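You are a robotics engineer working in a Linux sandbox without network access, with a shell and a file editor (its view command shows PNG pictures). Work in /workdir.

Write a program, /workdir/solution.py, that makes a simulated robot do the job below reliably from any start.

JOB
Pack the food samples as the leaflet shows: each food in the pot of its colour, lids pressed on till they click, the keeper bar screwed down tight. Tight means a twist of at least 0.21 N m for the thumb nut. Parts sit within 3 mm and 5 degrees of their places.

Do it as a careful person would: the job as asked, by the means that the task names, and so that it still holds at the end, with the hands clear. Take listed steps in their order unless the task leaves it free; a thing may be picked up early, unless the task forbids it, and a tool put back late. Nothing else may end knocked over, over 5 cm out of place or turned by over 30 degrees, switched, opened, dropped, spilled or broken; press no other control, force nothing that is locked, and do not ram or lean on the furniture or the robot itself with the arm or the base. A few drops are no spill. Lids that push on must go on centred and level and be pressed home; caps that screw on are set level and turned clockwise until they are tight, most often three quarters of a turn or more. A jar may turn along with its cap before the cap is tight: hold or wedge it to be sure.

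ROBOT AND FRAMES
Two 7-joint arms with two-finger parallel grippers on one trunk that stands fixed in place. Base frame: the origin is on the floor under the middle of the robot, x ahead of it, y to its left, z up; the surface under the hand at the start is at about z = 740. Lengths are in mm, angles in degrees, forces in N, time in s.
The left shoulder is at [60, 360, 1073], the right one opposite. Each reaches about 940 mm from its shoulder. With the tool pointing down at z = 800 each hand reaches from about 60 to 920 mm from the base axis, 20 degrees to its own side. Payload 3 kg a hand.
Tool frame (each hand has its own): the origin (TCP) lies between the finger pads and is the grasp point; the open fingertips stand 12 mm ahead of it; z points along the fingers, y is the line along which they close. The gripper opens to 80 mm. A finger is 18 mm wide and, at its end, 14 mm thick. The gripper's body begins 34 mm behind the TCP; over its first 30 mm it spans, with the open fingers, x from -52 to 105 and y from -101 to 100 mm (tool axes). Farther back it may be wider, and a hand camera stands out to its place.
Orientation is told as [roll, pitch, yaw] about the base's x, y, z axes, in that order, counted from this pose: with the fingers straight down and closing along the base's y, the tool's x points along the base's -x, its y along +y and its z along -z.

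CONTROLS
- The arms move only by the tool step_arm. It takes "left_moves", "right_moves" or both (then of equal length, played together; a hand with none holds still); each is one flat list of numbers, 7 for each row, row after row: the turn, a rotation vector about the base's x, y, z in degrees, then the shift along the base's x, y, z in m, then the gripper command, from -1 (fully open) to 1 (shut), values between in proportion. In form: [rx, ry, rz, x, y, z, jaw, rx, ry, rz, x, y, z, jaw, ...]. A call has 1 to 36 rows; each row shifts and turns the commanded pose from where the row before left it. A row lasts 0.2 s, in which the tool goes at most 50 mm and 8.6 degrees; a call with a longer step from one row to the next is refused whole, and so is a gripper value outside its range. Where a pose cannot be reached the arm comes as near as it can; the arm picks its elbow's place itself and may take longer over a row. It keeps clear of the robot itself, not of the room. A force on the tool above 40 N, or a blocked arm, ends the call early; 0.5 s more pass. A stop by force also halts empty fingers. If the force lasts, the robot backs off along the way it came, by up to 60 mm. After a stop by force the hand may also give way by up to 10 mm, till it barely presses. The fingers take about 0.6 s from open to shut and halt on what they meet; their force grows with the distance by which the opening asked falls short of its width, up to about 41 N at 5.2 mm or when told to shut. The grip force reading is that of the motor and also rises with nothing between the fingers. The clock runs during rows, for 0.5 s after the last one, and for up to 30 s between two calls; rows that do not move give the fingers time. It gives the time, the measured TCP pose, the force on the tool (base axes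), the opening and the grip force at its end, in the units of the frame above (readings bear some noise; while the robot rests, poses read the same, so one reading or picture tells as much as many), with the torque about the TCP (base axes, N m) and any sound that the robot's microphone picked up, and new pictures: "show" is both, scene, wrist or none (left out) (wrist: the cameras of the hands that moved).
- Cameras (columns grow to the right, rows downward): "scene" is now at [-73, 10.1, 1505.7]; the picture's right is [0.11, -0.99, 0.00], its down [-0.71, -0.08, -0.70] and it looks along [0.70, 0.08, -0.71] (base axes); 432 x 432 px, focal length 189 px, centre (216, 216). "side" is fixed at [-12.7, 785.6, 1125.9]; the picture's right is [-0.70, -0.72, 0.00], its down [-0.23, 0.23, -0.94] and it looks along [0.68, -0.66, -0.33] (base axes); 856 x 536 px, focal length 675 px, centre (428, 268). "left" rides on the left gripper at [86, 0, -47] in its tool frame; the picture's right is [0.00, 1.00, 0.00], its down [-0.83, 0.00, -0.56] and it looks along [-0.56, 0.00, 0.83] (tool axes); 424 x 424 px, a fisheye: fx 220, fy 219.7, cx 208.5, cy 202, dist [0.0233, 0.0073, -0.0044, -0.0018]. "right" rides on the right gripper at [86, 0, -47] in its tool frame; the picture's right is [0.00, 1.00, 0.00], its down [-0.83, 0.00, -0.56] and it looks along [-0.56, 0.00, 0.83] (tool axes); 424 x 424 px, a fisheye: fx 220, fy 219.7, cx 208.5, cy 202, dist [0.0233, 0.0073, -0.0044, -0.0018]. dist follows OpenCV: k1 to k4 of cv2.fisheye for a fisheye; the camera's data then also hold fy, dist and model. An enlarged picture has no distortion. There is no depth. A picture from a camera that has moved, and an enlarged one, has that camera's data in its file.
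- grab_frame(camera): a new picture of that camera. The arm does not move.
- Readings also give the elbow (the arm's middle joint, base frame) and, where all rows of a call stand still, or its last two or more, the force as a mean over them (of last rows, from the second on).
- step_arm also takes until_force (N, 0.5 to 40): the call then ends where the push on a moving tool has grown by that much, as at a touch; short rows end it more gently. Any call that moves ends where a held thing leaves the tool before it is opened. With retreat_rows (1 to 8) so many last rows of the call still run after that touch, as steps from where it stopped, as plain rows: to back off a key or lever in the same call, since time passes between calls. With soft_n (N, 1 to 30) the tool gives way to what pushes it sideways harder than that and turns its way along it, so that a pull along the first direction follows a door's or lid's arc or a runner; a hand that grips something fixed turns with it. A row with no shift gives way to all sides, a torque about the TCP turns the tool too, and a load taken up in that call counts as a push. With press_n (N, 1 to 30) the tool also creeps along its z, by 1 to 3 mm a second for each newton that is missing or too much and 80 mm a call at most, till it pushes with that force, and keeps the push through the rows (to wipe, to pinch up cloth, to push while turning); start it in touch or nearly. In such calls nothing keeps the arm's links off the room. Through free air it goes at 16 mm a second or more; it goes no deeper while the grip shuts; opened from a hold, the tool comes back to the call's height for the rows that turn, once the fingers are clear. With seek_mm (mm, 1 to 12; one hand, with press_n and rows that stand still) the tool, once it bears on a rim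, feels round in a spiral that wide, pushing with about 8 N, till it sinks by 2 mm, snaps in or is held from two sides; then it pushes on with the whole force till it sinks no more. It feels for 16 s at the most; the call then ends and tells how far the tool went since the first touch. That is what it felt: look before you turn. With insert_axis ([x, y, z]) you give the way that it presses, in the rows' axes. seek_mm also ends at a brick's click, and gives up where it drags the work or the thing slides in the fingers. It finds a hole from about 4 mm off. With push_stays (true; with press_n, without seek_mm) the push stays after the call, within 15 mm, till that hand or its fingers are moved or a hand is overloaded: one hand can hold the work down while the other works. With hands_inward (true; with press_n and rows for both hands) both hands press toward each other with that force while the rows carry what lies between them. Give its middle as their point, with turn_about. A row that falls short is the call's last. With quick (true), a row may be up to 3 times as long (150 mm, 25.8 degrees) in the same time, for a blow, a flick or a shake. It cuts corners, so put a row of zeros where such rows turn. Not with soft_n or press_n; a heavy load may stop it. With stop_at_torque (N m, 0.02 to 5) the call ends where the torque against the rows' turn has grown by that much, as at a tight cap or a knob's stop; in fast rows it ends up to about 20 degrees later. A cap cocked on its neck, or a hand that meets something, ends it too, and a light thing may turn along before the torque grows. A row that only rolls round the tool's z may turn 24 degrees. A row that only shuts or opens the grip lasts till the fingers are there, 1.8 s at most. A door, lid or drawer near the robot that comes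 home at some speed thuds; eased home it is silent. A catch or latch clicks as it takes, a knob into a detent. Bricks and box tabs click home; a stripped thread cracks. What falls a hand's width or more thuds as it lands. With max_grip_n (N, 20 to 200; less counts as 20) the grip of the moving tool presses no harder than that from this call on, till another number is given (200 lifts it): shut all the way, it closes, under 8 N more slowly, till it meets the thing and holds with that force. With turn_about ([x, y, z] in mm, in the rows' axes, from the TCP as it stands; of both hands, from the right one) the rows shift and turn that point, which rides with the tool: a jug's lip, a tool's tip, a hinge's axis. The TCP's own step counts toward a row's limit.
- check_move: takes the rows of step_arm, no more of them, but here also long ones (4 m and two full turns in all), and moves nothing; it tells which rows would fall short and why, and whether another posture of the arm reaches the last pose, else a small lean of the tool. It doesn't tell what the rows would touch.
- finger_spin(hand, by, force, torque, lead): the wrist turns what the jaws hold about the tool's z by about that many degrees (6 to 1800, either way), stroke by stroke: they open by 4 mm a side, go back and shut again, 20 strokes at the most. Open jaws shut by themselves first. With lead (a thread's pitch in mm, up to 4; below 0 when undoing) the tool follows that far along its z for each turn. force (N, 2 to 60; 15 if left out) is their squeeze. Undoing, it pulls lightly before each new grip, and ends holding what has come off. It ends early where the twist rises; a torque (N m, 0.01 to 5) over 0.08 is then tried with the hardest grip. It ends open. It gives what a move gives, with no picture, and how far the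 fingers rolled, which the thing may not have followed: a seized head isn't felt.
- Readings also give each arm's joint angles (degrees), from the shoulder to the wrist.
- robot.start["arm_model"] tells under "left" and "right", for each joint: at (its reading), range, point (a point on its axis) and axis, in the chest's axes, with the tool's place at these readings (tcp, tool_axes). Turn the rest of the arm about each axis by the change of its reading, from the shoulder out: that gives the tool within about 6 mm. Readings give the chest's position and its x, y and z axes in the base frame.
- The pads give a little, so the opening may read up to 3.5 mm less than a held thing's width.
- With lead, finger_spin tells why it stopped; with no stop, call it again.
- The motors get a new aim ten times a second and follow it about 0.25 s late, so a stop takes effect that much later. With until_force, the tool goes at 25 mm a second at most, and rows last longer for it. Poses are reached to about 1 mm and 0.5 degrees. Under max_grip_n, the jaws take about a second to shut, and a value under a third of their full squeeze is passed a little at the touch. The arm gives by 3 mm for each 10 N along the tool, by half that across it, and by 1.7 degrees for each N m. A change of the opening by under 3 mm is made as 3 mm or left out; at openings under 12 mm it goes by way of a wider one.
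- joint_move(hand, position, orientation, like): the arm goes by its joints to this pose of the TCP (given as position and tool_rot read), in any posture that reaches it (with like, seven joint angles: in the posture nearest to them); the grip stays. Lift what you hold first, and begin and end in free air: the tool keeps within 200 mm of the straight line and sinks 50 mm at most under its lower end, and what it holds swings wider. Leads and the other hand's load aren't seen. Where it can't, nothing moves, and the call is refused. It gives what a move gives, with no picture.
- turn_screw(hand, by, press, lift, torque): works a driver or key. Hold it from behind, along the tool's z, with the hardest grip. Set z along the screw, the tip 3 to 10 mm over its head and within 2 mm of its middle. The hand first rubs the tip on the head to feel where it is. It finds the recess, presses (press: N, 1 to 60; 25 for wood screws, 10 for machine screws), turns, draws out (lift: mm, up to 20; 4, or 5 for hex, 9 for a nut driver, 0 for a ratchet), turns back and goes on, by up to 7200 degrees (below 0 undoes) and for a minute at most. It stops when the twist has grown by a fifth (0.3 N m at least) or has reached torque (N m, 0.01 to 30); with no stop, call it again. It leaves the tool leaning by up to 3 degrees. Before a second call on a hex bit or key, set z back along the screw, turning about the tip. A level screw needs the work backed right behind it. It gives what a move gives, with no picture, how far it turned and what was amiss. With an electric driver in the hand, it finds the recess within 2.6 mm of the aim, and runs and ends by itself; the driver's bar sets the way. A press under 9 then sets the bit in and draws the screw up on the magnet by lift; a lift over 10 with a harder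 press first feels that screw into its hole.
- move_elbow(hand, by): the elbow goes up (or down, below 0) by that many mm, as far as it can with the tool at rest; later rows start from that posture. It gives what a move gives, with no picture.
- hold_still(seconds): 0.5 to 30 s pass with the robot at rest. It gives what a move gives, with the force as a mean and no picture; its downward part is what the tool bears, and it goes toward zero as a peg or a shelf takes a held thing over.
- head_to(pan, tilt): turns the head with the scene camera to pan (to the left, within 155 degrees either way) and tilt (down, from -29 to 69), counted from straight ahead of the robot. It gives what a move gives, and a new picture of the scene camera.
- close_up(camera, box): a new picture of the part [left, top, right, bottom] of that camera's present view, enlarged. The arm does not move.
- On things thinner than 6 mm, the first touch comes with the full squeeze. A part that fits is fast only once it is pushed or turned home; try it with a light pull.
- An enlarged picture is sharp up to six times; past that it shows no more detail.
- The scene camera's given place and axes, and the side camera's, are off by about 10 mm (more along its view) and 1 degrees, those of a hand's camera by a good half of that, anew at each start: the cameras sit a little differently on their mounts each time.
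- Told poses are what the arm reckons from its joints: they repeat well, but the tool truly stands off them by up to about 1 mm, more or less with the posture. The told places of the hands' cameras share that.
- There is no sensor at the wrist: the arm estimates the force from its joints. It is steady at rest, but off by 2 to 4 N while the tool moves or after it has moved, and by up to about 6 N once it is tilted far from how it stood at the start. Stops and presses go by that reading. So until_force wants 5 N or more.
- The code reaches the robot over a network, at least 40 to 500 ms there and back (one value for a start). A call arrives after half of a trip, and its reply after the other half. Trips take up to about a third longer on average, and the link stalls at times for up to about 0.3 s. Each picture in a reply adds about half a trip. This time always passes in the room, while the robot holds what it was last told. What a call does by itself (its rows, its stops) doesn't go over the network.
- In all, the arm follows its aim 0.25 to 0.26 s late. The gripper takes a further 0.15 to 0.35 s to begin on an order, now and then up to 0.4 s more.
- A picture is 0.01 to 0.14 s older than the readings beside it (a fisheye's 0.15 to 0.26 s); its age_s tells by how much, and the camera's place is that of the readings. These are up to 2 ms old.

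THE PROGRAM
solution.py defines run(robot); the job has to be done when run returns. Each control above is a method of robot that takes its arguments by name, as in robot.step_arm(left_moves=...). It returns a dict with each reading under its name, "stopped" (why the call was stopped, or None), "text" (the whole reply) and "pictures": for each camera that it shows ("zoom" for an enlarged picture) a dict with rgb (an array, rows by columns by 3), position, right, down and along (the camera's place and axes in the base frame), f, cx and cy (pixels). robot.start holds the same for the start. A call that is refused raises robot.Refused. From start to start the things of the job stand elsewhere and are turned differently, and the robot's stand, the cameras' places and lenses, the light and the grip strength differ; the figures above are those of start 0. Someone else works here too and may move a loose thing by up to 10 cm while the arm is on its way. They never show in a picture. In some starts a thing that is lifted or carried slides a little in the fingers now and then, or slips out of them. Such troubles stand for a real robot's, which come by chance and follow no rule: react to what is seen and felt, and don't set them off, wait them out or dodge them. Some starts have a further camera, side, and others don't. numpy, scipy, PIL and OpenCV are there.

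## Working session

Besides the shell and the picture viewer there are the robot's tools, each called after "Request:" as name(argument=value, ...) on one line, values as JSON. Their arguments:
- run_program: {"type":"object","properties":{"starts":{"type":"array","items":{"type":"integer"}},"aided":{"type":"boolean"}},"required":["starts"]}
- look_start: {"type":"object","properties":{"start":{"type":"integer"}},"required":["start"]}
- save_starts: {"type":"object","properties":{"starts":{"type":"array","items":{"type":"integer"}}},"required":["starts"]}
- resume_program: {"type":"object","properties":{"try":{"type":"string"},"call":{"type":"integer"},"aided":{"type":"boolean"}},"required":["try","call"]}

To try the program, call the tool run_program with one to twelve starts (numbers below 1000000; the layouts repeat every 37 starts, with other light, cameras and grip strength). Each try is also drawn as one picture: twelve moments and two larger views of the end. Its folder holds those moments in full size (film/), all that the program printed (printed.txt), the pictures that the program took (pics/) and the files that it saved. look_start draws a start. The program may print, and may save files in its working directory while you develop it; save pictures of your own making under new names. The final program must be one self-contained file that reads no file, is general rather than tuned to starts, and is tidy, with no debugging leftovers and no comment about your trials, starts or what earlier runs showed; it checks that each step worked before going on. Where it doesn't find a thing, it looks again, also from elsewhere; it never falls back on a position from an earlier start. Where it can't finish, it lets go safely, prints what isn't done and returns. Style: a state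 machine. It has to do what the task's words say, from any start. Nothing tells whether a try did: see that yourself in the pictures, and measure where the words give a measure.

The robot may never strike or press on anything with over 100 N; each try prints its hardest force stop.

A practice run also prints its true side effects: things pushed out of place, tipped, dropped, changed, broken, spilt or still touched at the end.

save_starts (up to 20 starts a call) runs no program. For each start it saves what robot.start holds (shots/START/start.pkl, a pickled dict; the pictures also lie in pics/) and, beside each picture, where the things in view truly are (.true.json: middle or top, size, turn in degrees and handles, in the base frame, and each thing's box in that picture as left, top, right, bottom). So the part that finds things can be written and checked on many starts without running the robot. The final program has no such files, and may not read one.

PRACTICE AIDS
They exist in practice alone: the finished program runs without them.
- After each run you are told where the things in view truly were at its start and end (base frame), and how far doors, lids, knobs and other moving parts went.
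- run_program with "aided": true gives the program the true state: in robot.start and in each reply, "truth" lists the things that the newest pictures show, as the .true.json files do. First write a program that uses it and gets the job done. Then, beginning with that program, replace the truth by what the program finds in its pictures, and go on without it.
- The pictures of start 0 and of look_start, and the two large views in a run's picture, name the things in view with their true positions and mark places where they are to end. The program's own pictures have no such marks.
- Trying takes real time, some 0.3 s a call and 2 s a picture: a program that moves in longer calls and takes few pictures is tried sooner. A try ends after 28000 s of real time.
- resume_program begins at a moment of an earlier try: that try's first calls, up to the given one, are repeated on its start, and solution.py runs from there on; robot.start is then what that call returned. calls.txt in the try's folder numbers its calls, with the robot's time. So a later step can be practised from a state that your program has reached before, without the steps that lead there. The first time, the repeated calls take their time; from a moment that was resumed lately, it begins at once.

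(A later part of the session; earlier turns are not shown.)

View /workdir/v.png

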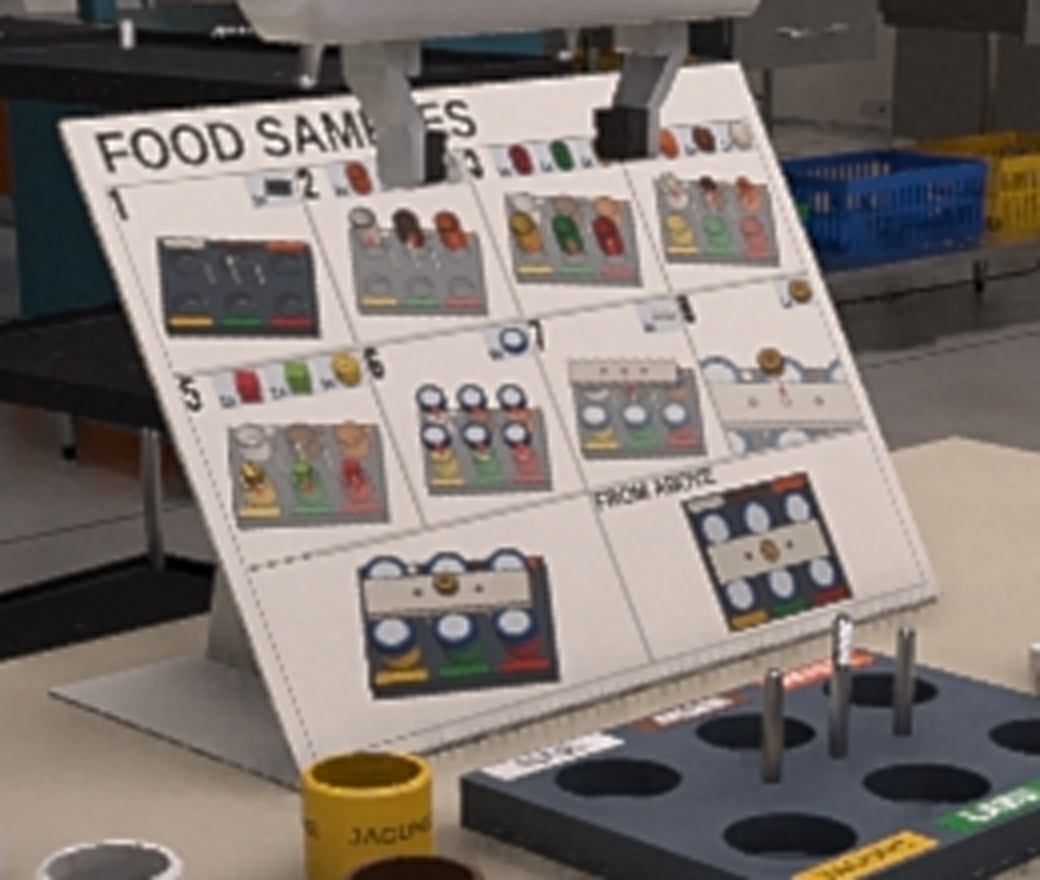

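```bash
cd /workdir; cat > mont.py <<'E'
import cv2,numpy as np,sys,os
def mont(ims,cols,path):
    h=max(i.shape[0] for i in ims);w=max(i.shape[1] for i in ims)
    rows=(len(ims)+cols-1)//cols
    M=np.zeros((rows*h,cols*w,3),np.uint8)
    for k,i in enumerate(ims):
        M[k//cols*h:k//cols*h+i.shape[0],k%cols*w:k%cols*w+i.shape[1]]=i
    cv2.imwrite(path,M)
E
python3 -c "
from mont import *
ims=[]
for s in range(1,13):
    im=cv2.imread(f'shots/{s}/pics/000_scene.png')[110:310,80:350]
    im=cv2.resize(im,None,fx=2,fy=2,interpolation=cv2.INTER_CUBIC)
    cv2.putText(im,str(s),(5,25),0,1,(0,255,255),2)
    ims.append(im)
mont(ims,3,'v.png')
"
python3 - <<'E'
import json,pickle,glob
for s in range(37):
    T={}
    for f in glob.glob(f'/workdir/shots/{s}/pics/*.true.json'):
        for t in json.load(open(f))['things']:
            T[(t['name'],tuple(t['centre']))]=t
    st=pickle.load(open(f'/workdir/shots/{s}/start.pkl','rb'))
    print('---',s,st['left_position'],st['right_position'],st['chest position'],list(st['pictures']),st['head pan, tilt'])
    if s<8:
      for k in sorted(T): t=T[k];print('  ',t['name'],t['centre'],t['size'],t['yaw'],t['foot_top_z'])
E
```

```text
--- 0 [653.7, 196.2, 1030.2] [555.5, -364.3, 1058.6] [0.1, 0.1, 1073.0] ['scene', 'right', 'left', 'side'] [6.3, 45.4]
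   brown sample pot [652.0, 252.0, 762.0] [50.0, 50.0, 45.0] -66.0 [740.0, 785.0]
   carrot round [529.0, -203.0, 755.0] [27.0, 27.0, 22.0] -95.0 [744.0, 766.0]
   chayote cube [598.0, -209.0, 755.0] [24.0, 23.0, 22.0] -74.0 [744.0, 766.0]
   chicken bite [592.0, -281.0, 755.0] [31.0, 25.0, 23.0] -67.0 [744.0, 767.0]
   green sample pot [563.0, 433.0, 762.0] [50.0, 50.0, 45.0] -75.0 [740.0, 785.0]
   keeper bar [714.0, -291.0, 757.0] [220.0, 54.0, 10.0] -79.0 [752.0, 762.0]
   orange sample pot [766.0, 449.0, 762.0] [50.0, 50.0, 45.0] -122.0 [740.0, 785.0]
   pot lid [467.0, 489.0, 747.0] [57.0, 57.0, 13.0] 43.0 [740.0, 753.0]
   pot lid [533.0, 349.0, 747.0] [57.0, 57.0, 13.0] -71.0 [740.0, 753.0]
   red sample pot [672.0, 392.0, 762.0] [50.0, 50.0, 45.0] -73.0 [740.0, 785.0]
   rice ball [517.0, -347.0, 756.0] [30.0, 29.0, 25.0] -81.0 [744.0, 769.0]
   sample carrier [675.0, 7.0, 782.0] [250.0, 188.0, 84.0] -89.0 [740.0, 824.0]
   small corn round [523.0, -275.0, 754.0] [31.0, 29.0, 21.0] -88.0 [744.0, 765.0]
   watermelon cube [587.0, -353.0, 755.0] [24.0, 24.0, 23.0] -60.0 [744.0, 767.0]
   white sample pot [735.0, 320.0, 762.0] [50.0, 50.0, 45.0] -91.0 [740.0, 785.0]
   yellow sample pot [750.0, 193.0, 762.0] [50.0, 50.0, 45.0] 139.0 [740.0, 785.0]
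--- 1 [478.2, 188.5, 1037.5] [595.7, -239.5, 993.2] [0.1, 0.1, 1073.0] ['scene', 'right', 'left', 'side'] [7.7, 55.7]
   brown sample pot [574.0, 200.0, 762.0] [50.0, 50.0, 45.0] -14.0 [740.0, 785.0]
   carrot round [582.0, -176.0, 755.0] [27.0, 27.0, 22.0] -86.0 [744.0, 766.0]
   chayote cube [652.0, -171.0, 755.0] [24.0, 23.0, 22.0] -65.0 [744.0, 766.0]
   chicken bite [657.0, -243.0, 755.0] [31.0, 25.0, 23.0] -58.0 [744.0, 767.0]
   green sample pot [676.0, 496.0, 762.0] [50.0, 50.0, 45.0] 120.0 [740.0, 785.0]
   keeper bar [816.0, -201.0, 757.0] [220.0, 54.0, 10.0] -105.0 [752.0, 762.0]
   orange sample pot [904.0, 464.0, 762.0] [50.0, 50.0, 45.0] -111.0 [740.0, 785.0]
   pot lid [635.0, 289.0, 747.0] [57.0, 57.0, 13.0] -109.0 [740.0, 753.0]
   pot lid [732.0, 265.0, 747.0] [57.0, 57.0, 13.0] -163.0 [740.0, 753.0]
   red sample pot [619.0, 12.0, 762.0] [50.0, 50.0, 45.0] -145.0 [740.0, 785.0]
   rice ball [592.0, -320.0, 756.0] [30.0, 29.0, 25.0] -72.0 [744.0, 769.0]
   sample carrier [771.0, 69.0, 782.0] [250.0, 188.0, 84.0] -92.0 [740.0, 824.0]
   small corn round [587.0, -248.0, 754.0] [31.0, 29.0, 21.0] -79.0 [744.0, 765.0]
   watermelon cube [662.0, -315.0, 755.0] [24.0, 24.0, 23.0] -51.0 [744.0, 767.0]
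   white sample pot [792.0, 422.0, 762.0] [50.0, 50.0, 45.0] 133.0 [740.0, 785.0]
   yellow sample pot [915.0, 281.0, 762.0] [50.0, 50.0, 45.0] 106.0 [740.0, 785.0]
--- 2 [617.0, 232.0, 1057.4] [497.9, -161.0, 1006.0] [-0.0, -0.1, 1072.9] ['scene', 'right', 'left', 'side'] [8.7, 53.4]
   brown sample pot [650.0, 273.0, 762.0] [50.0, 50.0, 45.0] -86.0 [740.0, 785.0]
   carrot round [523.0, -95.0, 755.0] [27.0, 27.0, 22.0] -94.0 [744.0, 766.0]
   chayote cube [593.0, -100.0, 755.0] [24.0, 23.0, 22.0] -73.0 [744.0, 766.0]
   chicken bite [587.0, -172.0, 755.0] [31.0, 25.0, 23.0] -66.0 [744.0, 767.0]
   green sample pot [670.0, 604.0, 762.0] [50.0, 50.0, 45.0] -176.0 [740.0, 785.0]
   keeper bar [719.0, -154.0, 757.0] [220.0, 54.0, 10.0] -84.0 [752.0, 762.0]
   orange sample pot [915.0, 421.0, 762.0] [50.0, 50.0, 45.0] 87.0 [740.0, 785.0]
   pot lid [466.0, 328.0, 747.0] [57.0, 57.0, 13.0] -88.0 [740.0, 753.0]
   pot lid [480.0, 496.0, 747.0] [57.0, 57.0, 13.0] -111.0 [740.0, 753.0]
   red sample pot [730.0, 380.0, 762.0] [50.0, 50.0, 45.0] -96.0 [740.0, 785.0]
   rice ball [512.0, -239.0, 756.0] [30.0, 29.0, 25.0] -80.0 [744.0, 769.0]
   sample carrier [624.0, 102.0, 782.0] [250.0, 188.0, 84.0] -91.0 [740.0, 824.0]
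   small corn round [518.0, -167.0, 754.0] [31.0, 29.0, 21.0] -87.0 [744.0, 765.0]
   watermelon cube [582.0, -244.0, 755.0] [24.0, 24.0, 23.0] -59.0 [744.0, 767.0]
   white sample pot [731.0, 303.0, 762.0] [50.0, 50.0, 45.0] 9.0 [740.0, 785.0]
   yellow sample pot [703.0, 460.0, 762.0] [50.0, 50.0, 45.0] -14.0 [740.0, 785.0]
--- 3 [525.5, 218.3, 1066.8] [557.2, -314.1, 1020.6] [-0.1, 0.0, 1073.1] ['scene', 'right', 'left', 'side'] [11.4, 53.4]
   brown sample pot [607.0, 519.0, 762.0] [50.0, 50.0, 45.0] 85.0 [740.0, 785.0]
   carrot round [573.0, -136.0, 755.0] [27.0, 27.0, 22.0] -91.0 [744.0, 766.0]
   chayote cube [643.0, -137.0, 755.0] [24.0, 23.0, 22.0] -70.0 [744.0, 766.0]
   chicken bite [642.0, -209.0, 755.0] [31.0, 25.0, 23.0] -63.0 [744.0, 767.0]
   green sample pot [940.0, 428.0, 762.0] [50.0, 50.0, 45.0] 139.0 [740.0, 785.0]
   keeper bar [827.0, -145.0, 757.0] [220.0, 54.0, 10.0] -81.0 [752.0, 762.0]
   orange sample pot [757.0, 573.0, 762.0] [50.0, 50.0, 45.0] 118.0 [740.0, 785.0]
   pot lid [503.0, 433.0, 747.0] [57.0, 57.0, 13.0] -161.0 [740.0, 753.0]
   pot lid [524.0, 599.0, 747.0] [57.0, 57.0, 13.0] -149.0 [740.0, 753.0]
   red sample pot [743.0, 436.0, 762.0] [50.0, 50.0, 45.0] 39.0 [740.0, 785.0]
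   rice ball [571.0, -280.0, 756.0] [30.0, 29.0, 25.0] -77.0 [744.0, 769.0]
   sample carrier [703.0, 127.0, 782.0] [250.0, 188.0, 84.0] -85.0 [740.0, 824.0]
   small corn round [572.0, -208.0, 754.0] [31.0, 29.0, 21.0] -84.0 [744.0, 765.0]
   watermelon cube [641.0, -281.0, 755.0] [24.0, 24.0, 23.0] -56.0 [744.0, 767.0]
   white sample pot [895.0, 534.0, 762.0] [50.0, 50.0, 45.0] -75.0 [740.0, 785.0]
   yellow sample pot [732.0, 352.0, 762.0] [50.0, 50.0, 45.0] -87.0 [740.0, 785.0]
--- 4 [483.1, 44.2, 1039.6] [458.5, -371.7, 1027.6] [0.0, -0.1, 1073.1] ['scene', 'right', 'left', 'side'] [2.6, 49.4]
   brown sample pot [705.0, 218.0, 762.0] [50.0, 50.0, 45.0] -54.0 [740.0, 785.0]
   carrot round [527.0, -268.0, 755.0] [27.0, 27.0, 22.0] -88.0 [744.0, 766.0]
   chayote cube [597.0, -266.0, 755.0] [24.0, 23.0, 22.0] -67.0 [744.0, 766.0]
   chicken bite [598.0, -339.0, 755.0] [31.0, 25.0, 23.0] -60.0 [744.0, 767.0]
   green sample pot [628.0, 319.0, 762.0] [50.0, 50.0, 45.0] -10.0 [740.0, 785.0]
   keeper bar [702.0, -312.0, 757.0] [220.0, 54.0, 10.0] -85.0 [752.0, 762.0]
   orange sample pot [618.0, 238.0, 762.0] [50.0, 50.0, 45.0] 178.0 [740.0, 785.0]
   pot lid [430.0, 431.0, 747.0] [57.0, 57.0, 13.0] -50.0 [740.0, 753.0]
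   pot lid [674.0, 498.0, 747.0] [57.0, 57.0, 13.0] 114.0 [740.0, 753.0]
   red sample pot [881.0, 235.0, 762.0] [50.0, 50.0, 45.0] 70.0 [740.0, 785.0]
   rice ball [531.0, -413.0, 756.0] [30.0, 29.0, 25.0] -74.0 [744.0, 769.0]
   sample carrier [664.0, -43.0, 782.0] [250.0, 188.0, 84.0] -89.0 [740.0, 824.0]
   small corn round [529.0, -340.0, 754.0] [31.0, 29.0, 21.0] -81.0 [744.0, 765.0]
   watermelon cube [601.0, -410.0, 755.0] [24.0, 24.0, 23.0] -53.0 [744.0, 767.0]
   white sample pot [779.0, 413.0, 762.0] [50.0, 50.0, 45.0] -158.0 [740.0, 785.0]
   yellow sample pot [546.0, 159.0, 762.0] [50.0, 50.0, 45.0] -22.0 [740.0, 785.0]
--- 5 [594.0, 171.4, 1074.3] [613.4, -331.5, 993.4] [-0.1, 0.2, 1073.1] ['scene', 'right', 'left', 'side'] [10.7, 48.3]
   brown sample pot [814.0, 390.0, 762.0] [50.0, 50.0, 45.0] -160.0 [740.0, 785.0]
   carrot round [562.0, -156.0, 755.0] [27.0, 27.0, 22.0] -100.0 [744.0, 766.0]
   chayote cube [630.0, -169.0, 755.0] [24.0, 23.0, 22.0] -79.0 [744.0, 766.0]
   chicken bite [617.0, -239.0, 755.0] [31.0, 25.0, 23.0] -72.0 [744.0, 767.0]
   green sample pot [866.0, 506.0, 762.0] [50.0, 50.0, 45.0] 30.0 [740.0, 785.0]
   keeper bar [771.0, -221.0, 757.0] [220.0, 54.0, 10.0] -108.0 [752.0, 762.0]
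   orange sample pot [759.0, 559.0, 762.0] [50.0, 50.0, 45.0] -67.0 [740.0, 785.0]
   pot lid [511.0, 417.0, 747.0] [57.0, 57.0, 13.0] -79.0 [740.0, 753.0]
   pot lid [660.0, 348.0, 747.0] [57.0, 57.0, 13.0] -22.0 [740.0, 753.0]
   red sample pot [641.0, 264.0, 762.0] [50.0, 50.0, 45.0] -88.0 [740.0, 785.0]
   rice ball [536.0, -298.0, 756.0] [30.0, 29.0, 25.0] -86.0 [744.0, 769.0]
   sample carrier [733.0, 21.0, 782.0] [250.0, 188.0, 84.0] 0.0 [740.0, 824.0]
   small corn round [549.0, -227.0, 754.0] [31.0, 29.0, 21.0] -93.0 [744.0, 765.0]
   watermelon cube [604.0, -310.0, 755.0] [24.0, 24.0, 23.0] -65.0 [744.0, 767.0]
   white sample pot [728.0, 260.0, 762.0] [50.0, 50.0, 45.0] -21.0 [740.0, 785.0]
   yellow sample pot [827.0, 238.0, 762.0] [50.0, 50.0, 45.0] -169.0 [740.0, 785.0]
--- 6 [509.5, 112.7, 1057.7] [434.4, -335.0, 995.2] [0.0, 0.0, 1073.0] ['scene', 'right', 'left', 'side'] [6.7, 48.7]
   brown sample pot [627.0, 234.0, 762.0] [50.0, 50.0, 45.0] 135.0 [740.0, 785.0]
   carrot round [482.0, -195.0, 755.0] [27.0, 27.0, 22.0] -95.0 [744.0, 766.0]
   chayote cube [552.0, -201.0, 755.0] [24.0, 23.0, 22.0] -74.0 [744.0, 766.0]
   chicken bite [546.0, -273.0, 755.0] [31.0, 25.0, 23.0] -67.0 [744.0, 767.0]
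   green sample pot [674.0, 335.0, 762.0] [50.0, 50.0, 45.0] -3.0 [740.0, 785.0]
   keeper bar [662.0, -256.0, 757.0] [220.0, 54.0, 10.0] -94.0 [752.0, 762.0]
   orange sample pot [416.0, 368.0, 762.0] [50.0, 50.0, 45.0] 137.0 [740.0, 785.0]
   pot lid [408.0, 154.0, 747.0] [57.0, 57.0, 13.0] -4.0 [740.0, 753.0]
   pot lid [465.0, 537.0, 747.0] [57.0, 57.0, 13.0] 8.0 [740.0, 753.0]
   red sample pot [581.0, 322.0, 762.0] [50.0, 50.0, 45.0] 55.0 [740.0, 785.0]
   rice ball [470.0, -339.0, 756.0] [30.0, 29.0, 25.0] -81.0 [744.0, 769.0]
   sample carrier [577.0, 44.0, 782.0] [250.0, 188.0, 84.0] 90.0 [740.0, 824.0]
   small corn round [476.0, -267.0, 754.0] [31.0, 29.0, 21.0] -88.0 [744.0, 765.0]
   watermelon cube [540.0, -344.0, 755.0] [24.0, 24.0, 23.0] -60.0 [744.0, 767.0]
   white sample pot [733.0, 417.0, 762.0] [50.0, 50.0, 45.0] -14.0 [740.0, 785.0]
   yellow sample pot [764.0, 256.0, 762.0] [50.0, 50.0, 45.0] 102.0 [740.0, 785.0]
--- 7 [603.4, 240.1, 1042.7] [470.8, -235.8, 986.8] [-0.1, 0.2, 1073.1] ['scene', 'right', 'left', 'side'] [10.4, 49.8]
   brown sample pot [637.0, 300.0, 762.0] [50.0, 50.0, 45.0] 177.0 [740.0, 785.0]
   carrot round [444.0, -119.0, 755.0] [27.0, 27.0, 22.0] -96.0 [744.0, 766.0]
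   chayote cube [513.0, -126.0, 755.0] [24.0, 23.0, 22.0] -75.0 [744.0, 766.0]
   chicken bite [506.0, -198.0, 755.0] [31.0, 25.0, 23.0] -68.0 [744.0, 767.0]
   green sample pot [476.0, 457.0, 762.0] [50.0, 50.0, 45.0] 108.0 [740.0, 785.0]
   keeper bar [639.0, -201.0, 757.0] [220.0, 54.0, 10.0] -96.0 [752.0, 762.0]
   orange sample pot [798.0, 356.0, 762.0] [50.0, 50.0, 45.0] -160.0 [740.0, 785.0]
   pot lid [424.0, 99.0, 747.0] [57.0, 57.0, 13.0] -136.0 [740.0, 753.0]
   pot lid [475.0, 576.0, 747.0] [57.0, 57.0, 13.0] -166.0 [740.0, 753.0]
   red sample pot [757.0, 565.0, 762.0] [50.0, 50.0, 45.0] -69.0 [740.0, 785.0]
   rice ball [429.0, -262.0, 756.0] [30.0, 29.0, 25.0] -82.0 [744.0, 769.0]
   sample carrier [594.0, 112.0, 782.0] [250.0, 188.0, 84.0] -98.0 [740.0, 824.0]
   small corn round [436.0, -190.0, 754.0] [31.0, 29.0, 21.0] -89.0 [744.0, 765.0]
   watermelon cube [498.0, -269.0, 755.0] [24.0, 24.0, 23.0] -61.0 [744.0, 767.0]
   white sample pot [806.0, 472.0, 762.0] [50.0, 50.0, 45.0] 102.0 [740.0, 785.0]
   yellow sample pot [485.0, 352.0, 762.0] [50.0, 50.0, 45.0] 53.0 [740.0, 785.0]
--- 8 [478.1, 79.9, 1055.5] [517.2, -335.0, 991.7] [0.0, -0.1, 1073.1] ['scene', 'right', 'left', 'side'] [8.3, 39.8]
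--- 9 [672.9, 106.6, 1056.6] [450.0, -290.3, 1049.3] [-0.1, -0.0, 1073.0] ['scene', 'right', 'left', 'side'] [7.4, 51.4]
--- 10 [495.7, 305.4, 1010.6] [590.7, -109.4, 1081.6] [-0.1, 0.1, 1073.0] ['scene', 'right', 'left', 'side'] [15.5, 47.7]
--- 11 [490.9, 191.9, 1074.2] [486.9, -183.7, 1071.6] [-0.1, -0.1, 1073.0] ['scene', 'right', 'left', 'side'] [16.1, 49.7]
--- 12 [647.6, 224.9, 997.1] [513.6, -274.7, 1069.9] [0.1, 0.1, 1072.8] ['scene', 'right', 'left', 'side'] [8.1, 46.9]
--- 13 [525.8, 194.5, 1058.7] [487.4, -285.1, 1073.8] [-0.1, 0.2, 1073.0] ['scene', 'right', 'left', 'side'] [9.0, 60.5]
--- 14 [561.0, 228.1, 995.4] [631.3, -213.4, 1082.7] [0.0, -0.0, 1073.0] ['scene', 'right', 'left', 'side'] [15.2, 49.2]
--- 15 [621.1, 229.0, 1059.1] [454.9, -239.2, 1072.6] [0.1, 0.1, 1072.9] ['scene', 'right', 'left', 'side'] [11.2, 53.6]
--- 16 [551.4, 156.6, 1030.3] [488.8, -255.2, 1056.9] [0.1, 0.1, 1073.2] ['scene', 'right', 'left', 'side'] [7.8, 49.1]
--- 17 [596.1, 232.0, 1000.6] [545.2, -335.3, 988.7] [0.1, 0.0, 1072.8] ['scene', 'right', 'left', 'side'] [13.5, 55.3]
--- 18 [627.2, 258.7, 1074.2] [524.7, -237.7, 1057.3] [0.3, 0.1, 1073.0] ['scene', 'right', 'left', 'side'] [19.3, 52.1]
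--- 19 [579.0, 218.9, 1085.3] [504.9, -216.6, 1010.8] [0.1, 0.0, 1073.0] ['scene', 'right', 'left', 'side'] [13.0, 55.2]
--- 20 [599.5, 282.5, 1008.7] [589.7, -161.4, 985.4] [0.1, -0.0, 1073.0] ['scene', 'right', 'left', 'side'] [20.3, 50.7]
--- 21 [480.3, 67.4, 1022.3] [541.0, -402.0, 1087.1] [-0.2, 0.2, 1073.1] ['scene', 'right', 'left', 'side'] [7.3, 41.3]
--- 22 [632.9, 168.2, 1056.9] [572.5, -331.0, 1002.0] [0.1, 0.0, 1073.2] ['scene', 'right', 'left', 'side'] [10.0, 55.3]
--- 23 [655.1, 164.1, 1075.3] [555.4, -331.4, 1026.6] [0.0, 0.1, 1072.9] ['scene', 'right', 'left', 'side'] [8.8, 37.0]
--- 24 [565.4, 181.4, 1082.6] [590.1, -375.4, 1033.5] [0.1, 0.2, 1073.1] ['scene', 'right', 'left', 'side'] [8.2, 44.5]
--- 25 [662.6, 128.1, 1003.9] [508.1, -238.3, 1088.0] [0.0, -0.0, 1072.8] ['scene', 'right', 'left', 'side'] [5.6, 46.5]
--- 26 [602.9, 303.5, 997.6] [625.2, -217.4, 1048.2] [-0.1, 0.0, 1073.2] ['scene', 'right', 'left', 'side'] [13.1, 45.9]
--- 27 [623.4, 309.7, 1045.5] [518.3, -215.4, 1049.7] [0.0, -0.1, 1073.2] ['scene', 'right', 'left', 'side'] [13.5, 47.0]
--- 28 [567.5, 227.1, 1047.7] [469.5, -240.0, 1003.4] [-0.0, -0.2, 1072.9] ['scene', 'right', 'left', 'side'] [13.0, 47.8]
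--- 29 [584.1, 167.2, 1051.3] [558.7, -260.3, 1035.0] [-0.1, 0.1, 1072.9] ['scene', 'right', 'left', 'side'] [10.0, 47.0]
--- 30 [652.0, 170.0, 1032.6] [506.9, -272.5, 1014.3] [-0.1, -0.0, 1072.8] ['scene', 'right', 'left', 'side'] [12.2, 50.6]
--- 31 [501.6, 220.4, 1057.8] [658.3, -188.0, 1086.0] [0.1, -0.0, 1073.0] ['scene', 'right', 'left', 'side'] [12.1, 51.8]
--- 32 [480.9, 62.2, 1040.5] [423.0, -368.0, 1088.9] [0.0, 0.0, 1073.1] ['scene', 'right', 'left', 'side'] [5.7, 47.8]
--- 33 [635.8, 189.5, 1034.6] [520.7, -172.0, 1078.8] [0.0, 0.2, 1073.0] ['scene', 'right', 'left', 'side'] [8.2, 50.5]
--- 34 [579.5, 306.1, 1089.2] [599.8, -194.7, 1036.2] [-0.2, 0.0, 1073.1] ['scene', 'right', 'left', 'side'] [14.0, 56.5]
--- 35 [617.4, 267.9, 1028.0] [499.9, -210.1, 1001.4] [0.1, 0.0, 1073.1] ['scene', 'right', 'left', 'side'] [10.4, 44.0]
--- 36 [591.1, 238.0, 1067.9] [509.1, -232.7, 1036.2] [0.1, 0.1, 1073.1] ['scene', 'right', 'left', 'side'] [16.0, 52.7]
```

View /workdir/v.png

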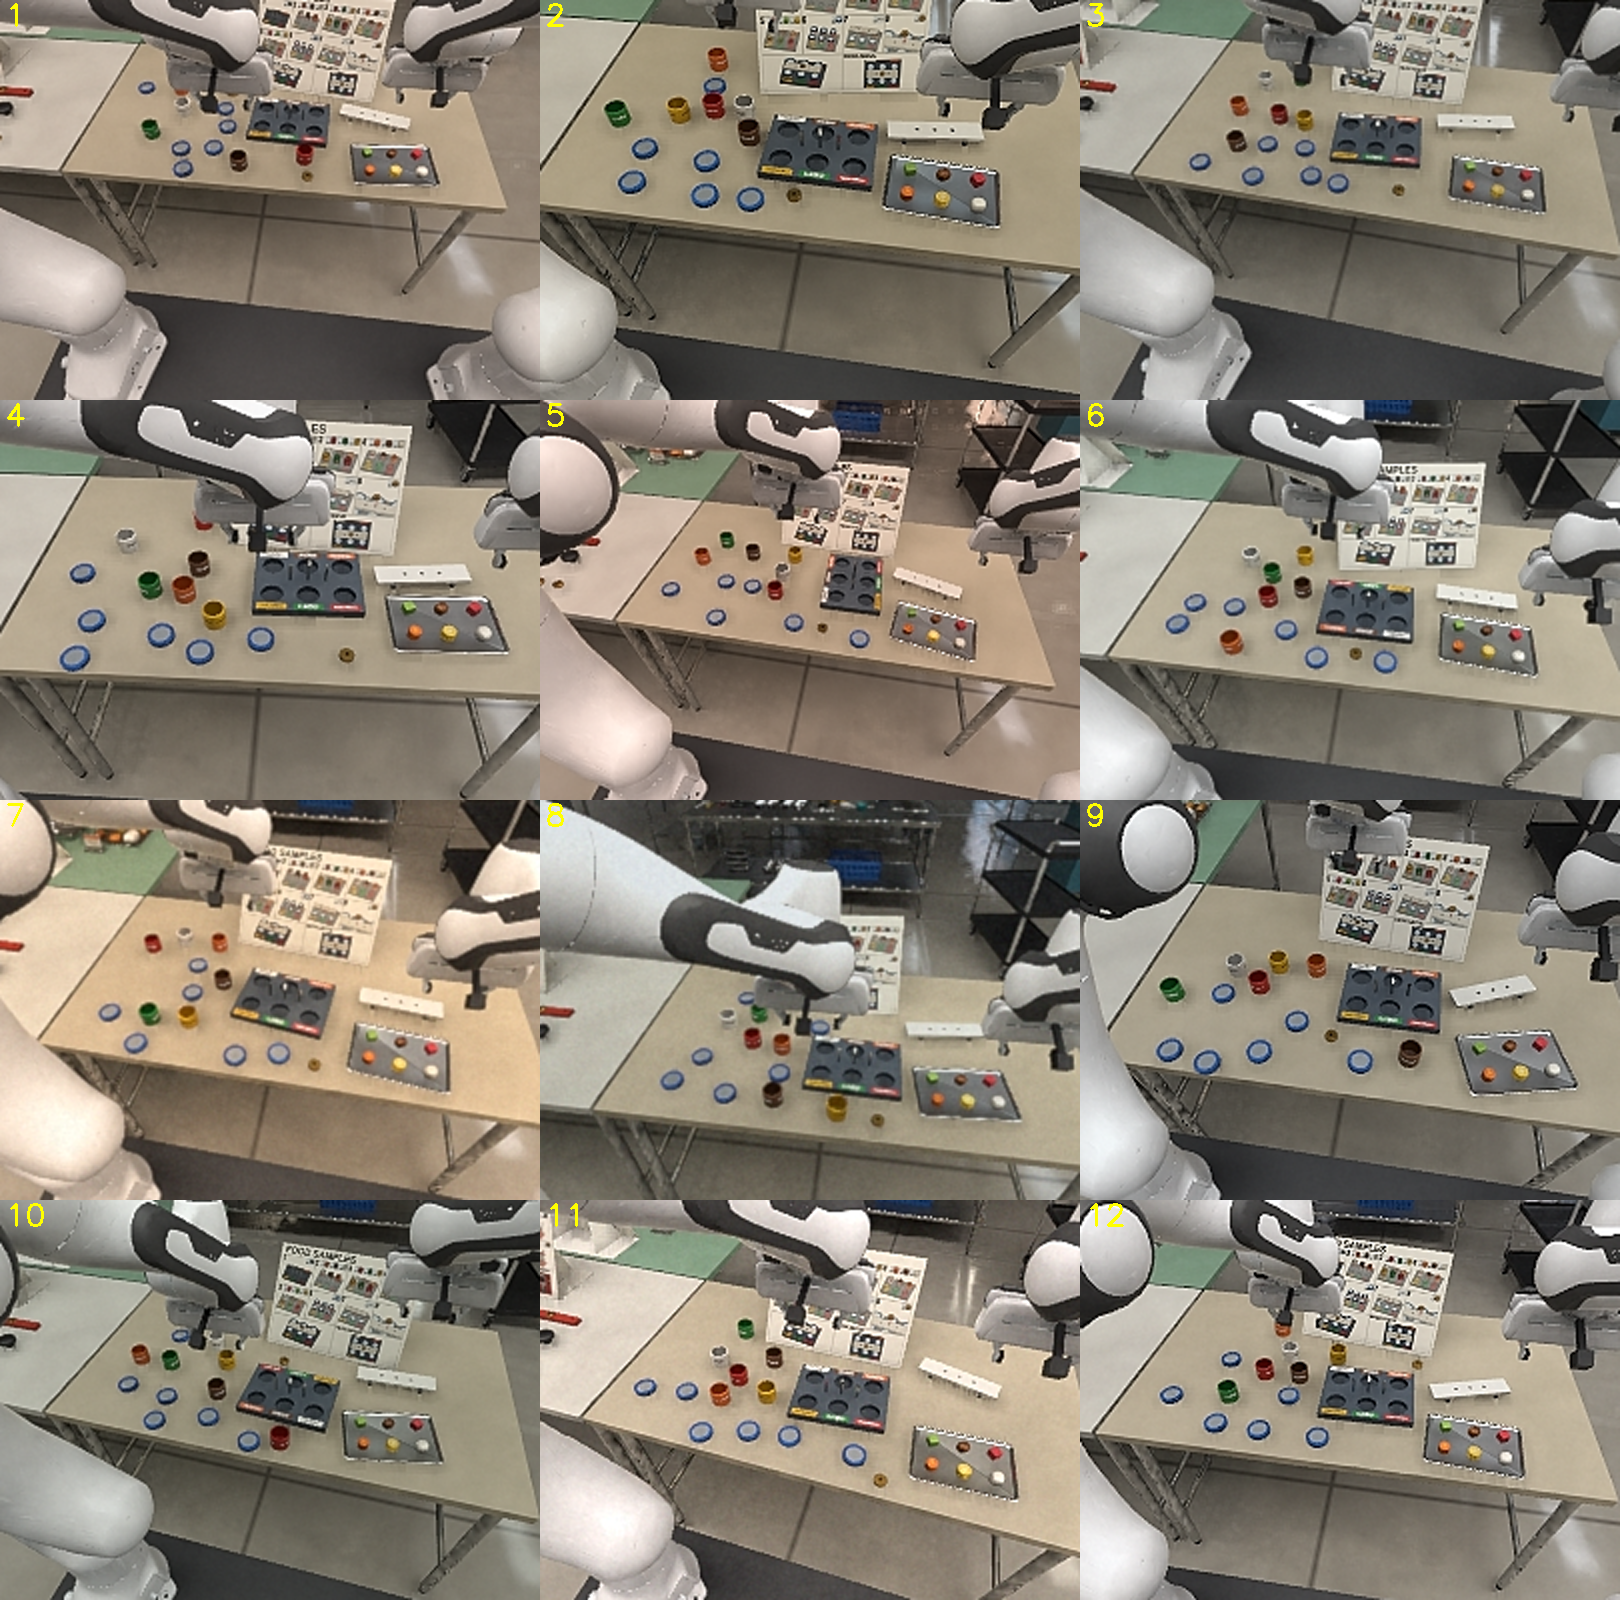

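```bash
cd /workdir; python3 -c "
from mont import *
ims=[]
for s in range(13,37):
    im=cv2.imread(f'shots/{s}/pics/000_scene.png')[130:300,95:345]
    im=cv2.resize(im,None,fx=1.7,fy=1.7,interpolation=cv2.INTER_CUBIC)
    cv2.putText(im,str(s),(5,25),0,1,(0,255,255),2)
    ims.append(im)
mont(ims,4,'v.png')
"
python3 - <<'E'
import json,pickle,glob,numpy as np,collections
A=collections.defaultdict(list)
for s in range(37):
    T={}
    for f in glob.glob(f'/workdir/shots/{s}/pics/*.true.json'):
        for t in json.load(open(f))['things']:
            T[(t['name'],tuple(t['centre']))]=t
    for k,t in T.items():
        n=t['name']; n='pot' if 'sample pot' in n else n
        A[n].append(t['centre']+[t['yaw']])
    c=[t for t in T.values() if t['name']=='sample carrier'][0]; b=[t for t in T.values() if t['name']=='keeper bar'][0]
    print(s,c['centre'],c['yaw'],b['centre'],b['yaw'])
for n,v in A.items():
    v=np.array(v);print(n,len(v),v.min(0),v.max(0))
E
```

```text
0 [675.0, 7.0, 782.0] -89.0 [714.0, -291.0, 757.0] -79.0
1 [771.0, 69.0, 782.0] -92.0 [816.0, -201.0, 757.0] -105.0
2 [624.0, 102.0, 782.0] -91.0 [719.0, -154.0, 757.0] -84.0
3 [703.0, 127.0, 782.0] -85.0 [827.0, -145.0, 757.0] -81.0
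4 [664.0, -43.0, 782.0] -89.0 [702.0, -312.0, 757.0] -85.0
5 [733.0, 21.0, 782.0] 0.0 [771.0, -221.0, 757.0] -108.0
6 [577.0, 44.0, 782.0] 90.0 [662.0, -256.0, 757.0] -94.0
7 [594.0, 112.0, 782.0] -98.0 [639.0, -201.0, 757.0] -96.0
8 [663.0, -7.0, 782.0] -92.0 [837.0, -264.0, 757.0] -84.0
9 [580.0, 0.0, 782.0] -90.0 [635.0, -258.0, 757.0] -67.0
10 [617.0, 171.0, 782.0] 86.0 [756.0, -113.0, 757.0] -89.0
11 [607.0, 144.0, 782.0] -86.0 [772.0, -156.0, 757.0] -106.0
12 [682.0, 58.0, 782.0] -89.0 [748.0, -221.0, 757.0] -74.0
13 [566.0, 67.0, 782.0] -90.0 [622.0, -234.0, 757.0] -87.0
14 [610.0, 128.0, 782.0] -104.0 [711.0, -152.0, 757.0] -89.0
15 [600.0, 112.0, 782.0] -82.0 [657.0, -193.0, 757.0] -88.0
16 [596.0, 48.0, 782.0] -105.0 [661.0, -231.0, 757.0] -95.0
17 [614.0, 136.0, 782.0] -92.0 [666.0, -198.0, 757.0] -82.0
18 [554.0, 183.0, 782.0] -82.0 [638.0, -122.0, 757.0] -77.0
19 [662.0, 136.0, 782.0] -89.0 [721.0, -142.0, 757.0] -86.0
20 [637.0, 175.0, 782.0] -99.0 [611.0, -97.0, 757.0] -94.0
21 [695.0, 40.0, 782.0] -90.0 [803.0, -249.0, 757.0] -109.0
22 [565.0, 90.0, 782.0] -90.0 [697.0, -237.0, 757.0] -74.0
23 [694.0, 76.0, 782.0] -91.0 [741.0, -178.0, 757.0] -88.0
24 [755.0, 85.0, 782.0] -94.0 [905.0, -200.0, 757.0] -89.0
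25 [606.0, -5.0, 782.0] 174.0 [810.0, -281.0, 757.0] -83.0
26 [666.0, 164.0, 782.0] 88.0 [790.0, -119.0, 757.0] -109.0
27 [680.0, 180.0, 782.0] -86.0 [739.0, -139.0, 757.0] -81.0
28 [645.0, 83.0, 782.0] -10.0 [734.0, -177.0, 757.0] -78.0
29 [667.0, 135.0, 782.0] -90.0 [671.0, -149.0, 757.0] -97.0
30 [557.0, 136.0, 782.0] -91.0 [619.0, -150.0, 757.0] -91.0
31 [673.0, 170.0, 782.0] -178.0 [722.0, -91.0, 757.0] -99.0
32 [654.0, 6.0, 782.0] -93.0 [782.0, -273.0, 757.0] -71.0
33 [527.0, 73.0, 782.0] -87.0 [592.0, -209.0, 757.0] -68.0
34 [665.0, 167.0, 782.0] 75.0 [755.0, -133.0, 757.0] -76.0
35 [731.0, 81.0, 782.0] -86.0 [850.0, -238.0, 757.0] -90.0
36 [566.0, 164.0, 782.0] -93.0 [718.0, -122.0, 757.0] -95.0
sample carrier 37 [ 527.  -43.  782. -178.] [771. 183. 782. 174.]
pot 222 [ 368.  -57.  762. -180.] [940. 686. 762. 180.]
rice ball 37 [ 368. -413.  756.  -88.] [ 621. -179.  756.  -63.]
chicken bite 37 [ 436. -339.  755.  -74.] [ 691. -102.  755.  -49.]
carrot round 37 [ 365. -268.  755. -102.] [627. -34. 755. -77.]
small corn round 37 [ 366. -340.  754.  -95.] [ 621. -106.  754.  -70.]
chayote cube 37 [ 434. -266.  755.  -81.] [697. -32. 755. -56.]
watermelon cube 37 [ 438. -410.  755.  -67.] [ 691. -173.  755.  -42.]
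keeper bar 37 [ 592. -312.  757. -109.] [905. -91. 757. -67.]
pot lid 74 [ 326.   20.  747. -178.] [849. 674. 747. 147.]
```

View /workdir/v.png

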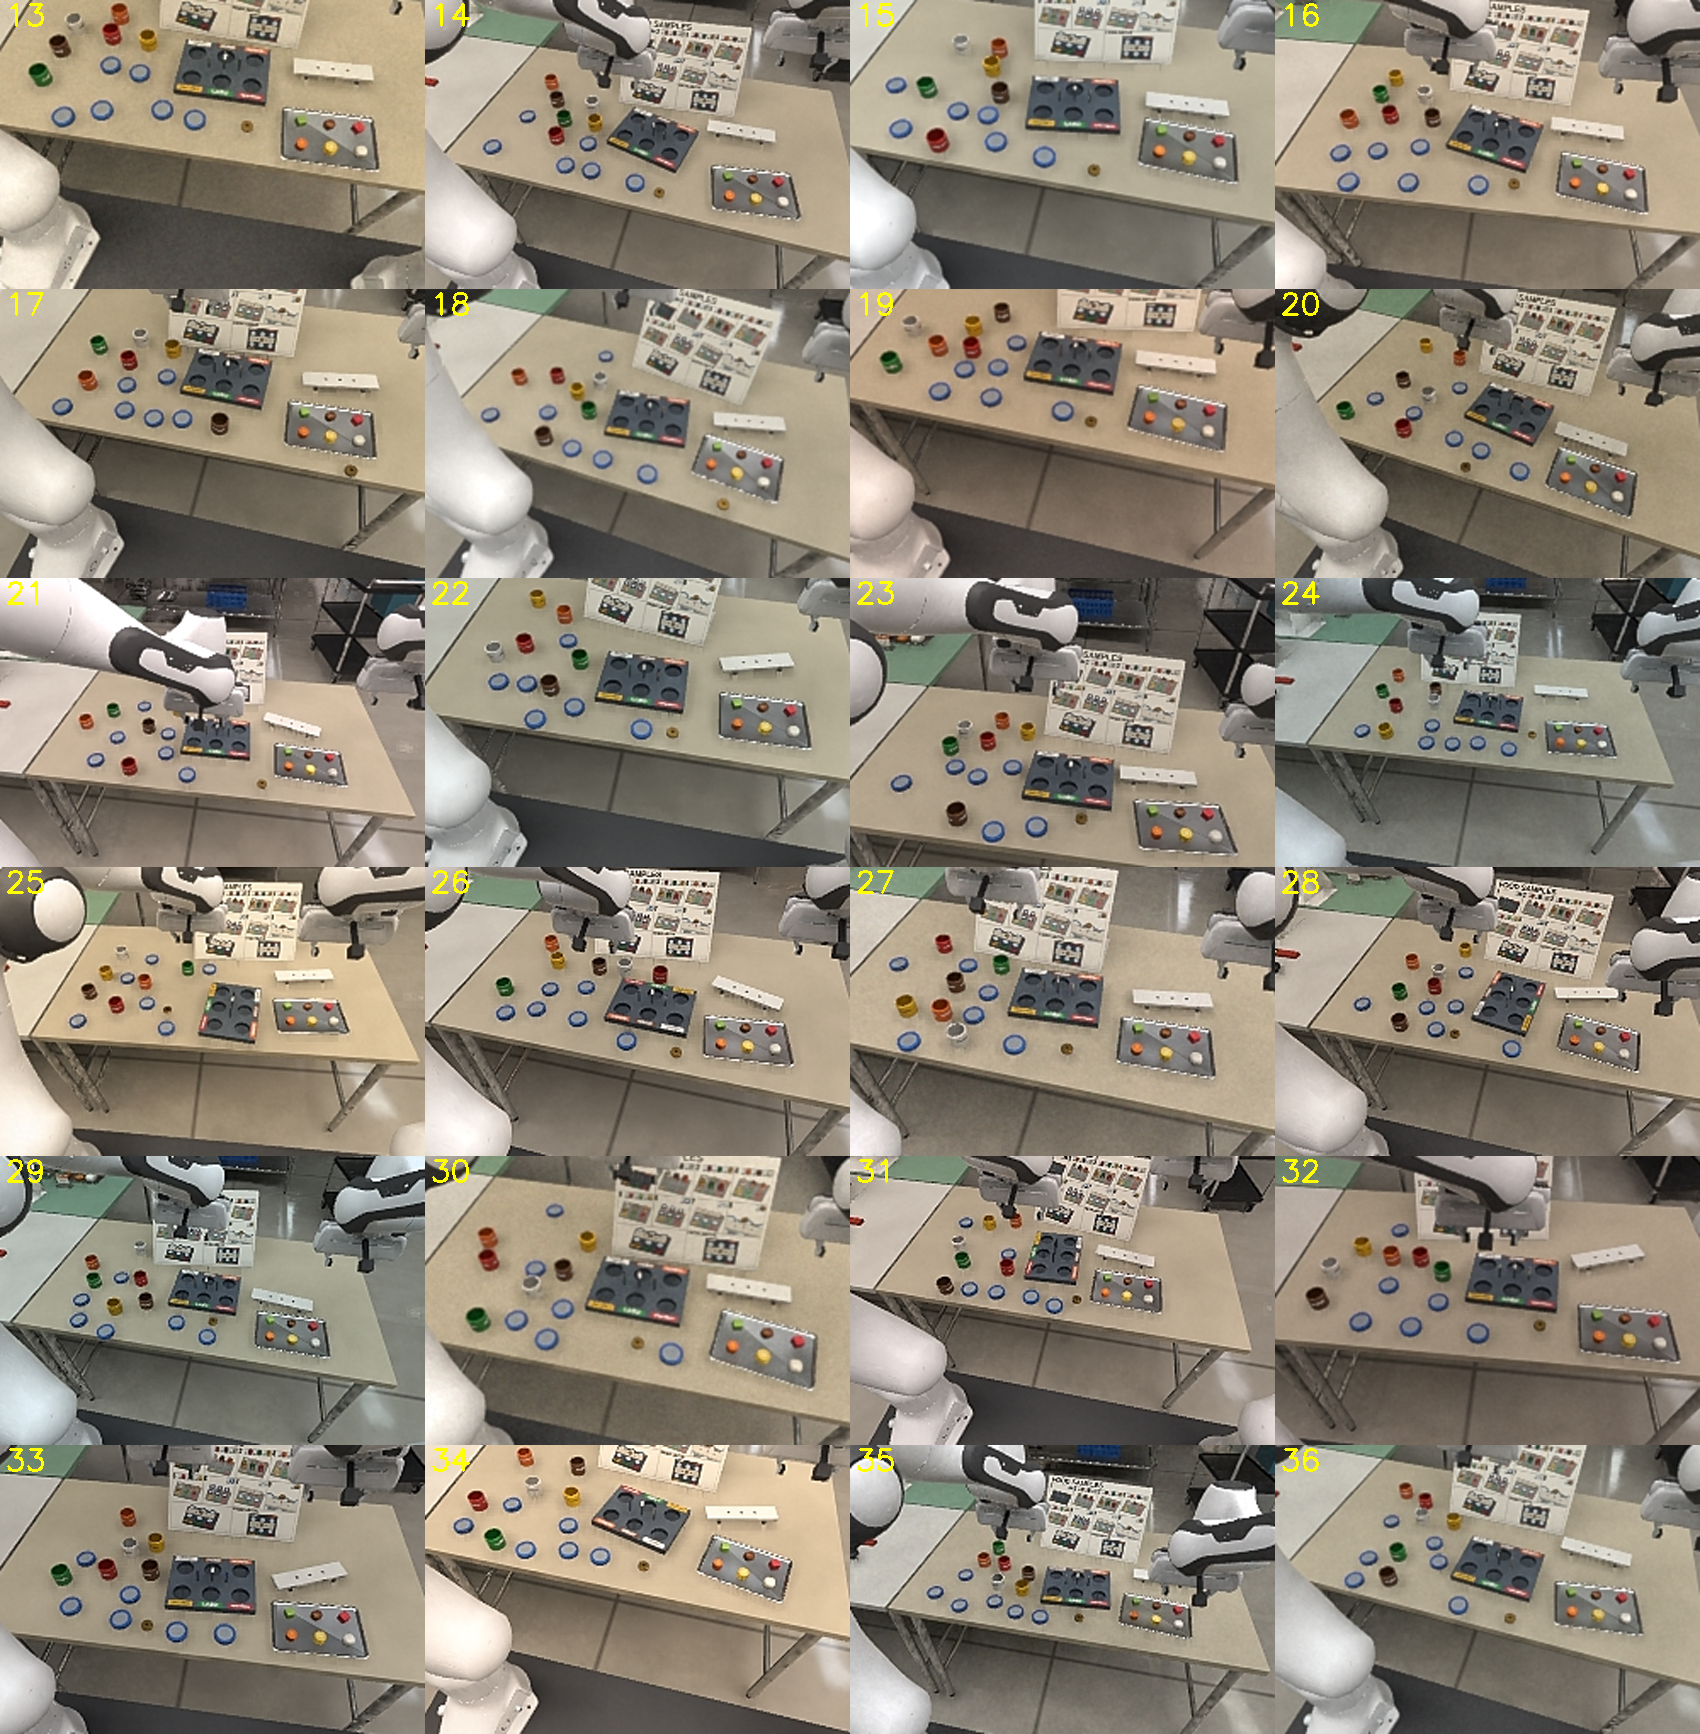

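```bash
cd /workdir; cat > lib0.py <<'E'
import numpy as np, cv2, pickle
from scipy.spatial.transform import Rotation as Rot
R0=np.diag([-1.,1.,-1.])
def rpy2R(a): return Rot.from_euler('xyz',a,degrees=True).as_matrix()@R0
def R2rpy(R): return Rot.from_matrix(R@R0).as_euler('xyz',degrees=True)
class B:
    def __init__(s,robot):
        s.r=robot; s.last=robot.start; s.jaw={'left':-1,'right':-1}; s.n=0
    def pose(s,h): return np.array(s.last[h+'_position'],float), rpy2R(s.last[h+'_tool_rot'])
    def rows(s,h,p,R,jaw,step=45,n=None):
        p0,Ra=s.pose(h); d=np.array(p)-p0; w=Rot.from_matrix(R@Ra.T).as_rotvec(degrees=True)
        n=n or int(max(1,np.ceil(np.linalg.norm(d)/step),np.ceil(np.linalg.norm(w)/8)))
        return [list(w/n)+list(d/n/1000)+[jaw]]*n
    def go(s,h,p,rpy=None,jaw=None,step=45,**k):
        if jaw is None: jaw=s.jaw[h]
        s.jaw[h]=jaw
        R=s.pose(h)[1] if rpy is None else rpy2R(rpy)
        rows=s.rows(h,p,R,jaw,step)
        s.last=s.r.step_arm(**{h+'_moves':[float(x) for r in rows for x in r]},**k)
        s.show(h); return s.last
    def show(s,h):
        l=s.last; print(l['time'],h,l[h+'_position'],l[h+'_tool_rot'],'F',l[h+'_wrist_force'],'gap',l[h+'_finger_gap'],l[h+'_grasp_force'],l['stopped'])
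    def snap(s,cam,name,box=None):
        r=s.r.grab_frame(camera=cam) if box is None else s.r.close_up(camera=cam,box=box)
        p=list(r['pictures'].values())[0]
        pickle.dump((p,{k:v for k,v in r.items() if k!='pictures'},{k:v for k,v in s.last.items() if k!='pictures'}),open(name+'.pkl','wb'))
        cv2.imwrite(name+'.png',p['rgb'][...,::-1])
        print(name,p['rgb'].shape,{k:v for k,v in p.items() if k!='rgb'})
        return p
E
cat lib0.py > solution.py; cat >> solution.py <<'E'
def run(robot):
    b=B(robot)
    print(robot.start.get('truth'))
    b.go('left',[500,400,1030],[0,0,0])
    print(b.last['text'])
    r=robot.close_up(camera='scene',box=[195,135,285,205]); print(r['text'], r.keys())
    b.snap('scene','sc_leaf',[200,140,280,205])
    b.go('left',[700,0,1000],[0,-30,0])
    b.snap('left','l_leaf')
    b.snap('left','l_leafz',[110,110,310,310])
    b.go('left',[700,7,920],[0,0,0])
    b.snap('left','l_car')
    b.snap('left','l_carz',[100,40,320,260])
    b.go('left',[560,350,900],[0,0,0])
    b.snap('left','l_pots')
    b.go('left',[563,433,830],[0,0,0])
    b.snap('left','l_pot')
    b.snap('left','l_potz',[140,140,280,280])
    b.go('left',[533,349,830],[0,0,0])
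    b.go('left',[533,349,790],[0,0,0])
    b.snap('left','l_lidz',[140,140,280,280])
    b.go('left',[533,349,900],[0,0,0],jaw=1)
    b.snap('left','l_shut')
    b.go('right',[560,-280,860],[0,0,0])
    b.snap('right','r_tray')
    b.snap('right','r_trayz',[90,80,330,320])
    b.go('right',[714,-291,860],[0,0,0])
    b.snap('right','r_bar')
    b.snap('right','r_barz',[60,40,360,340])
E
```

```text
(no output)
```

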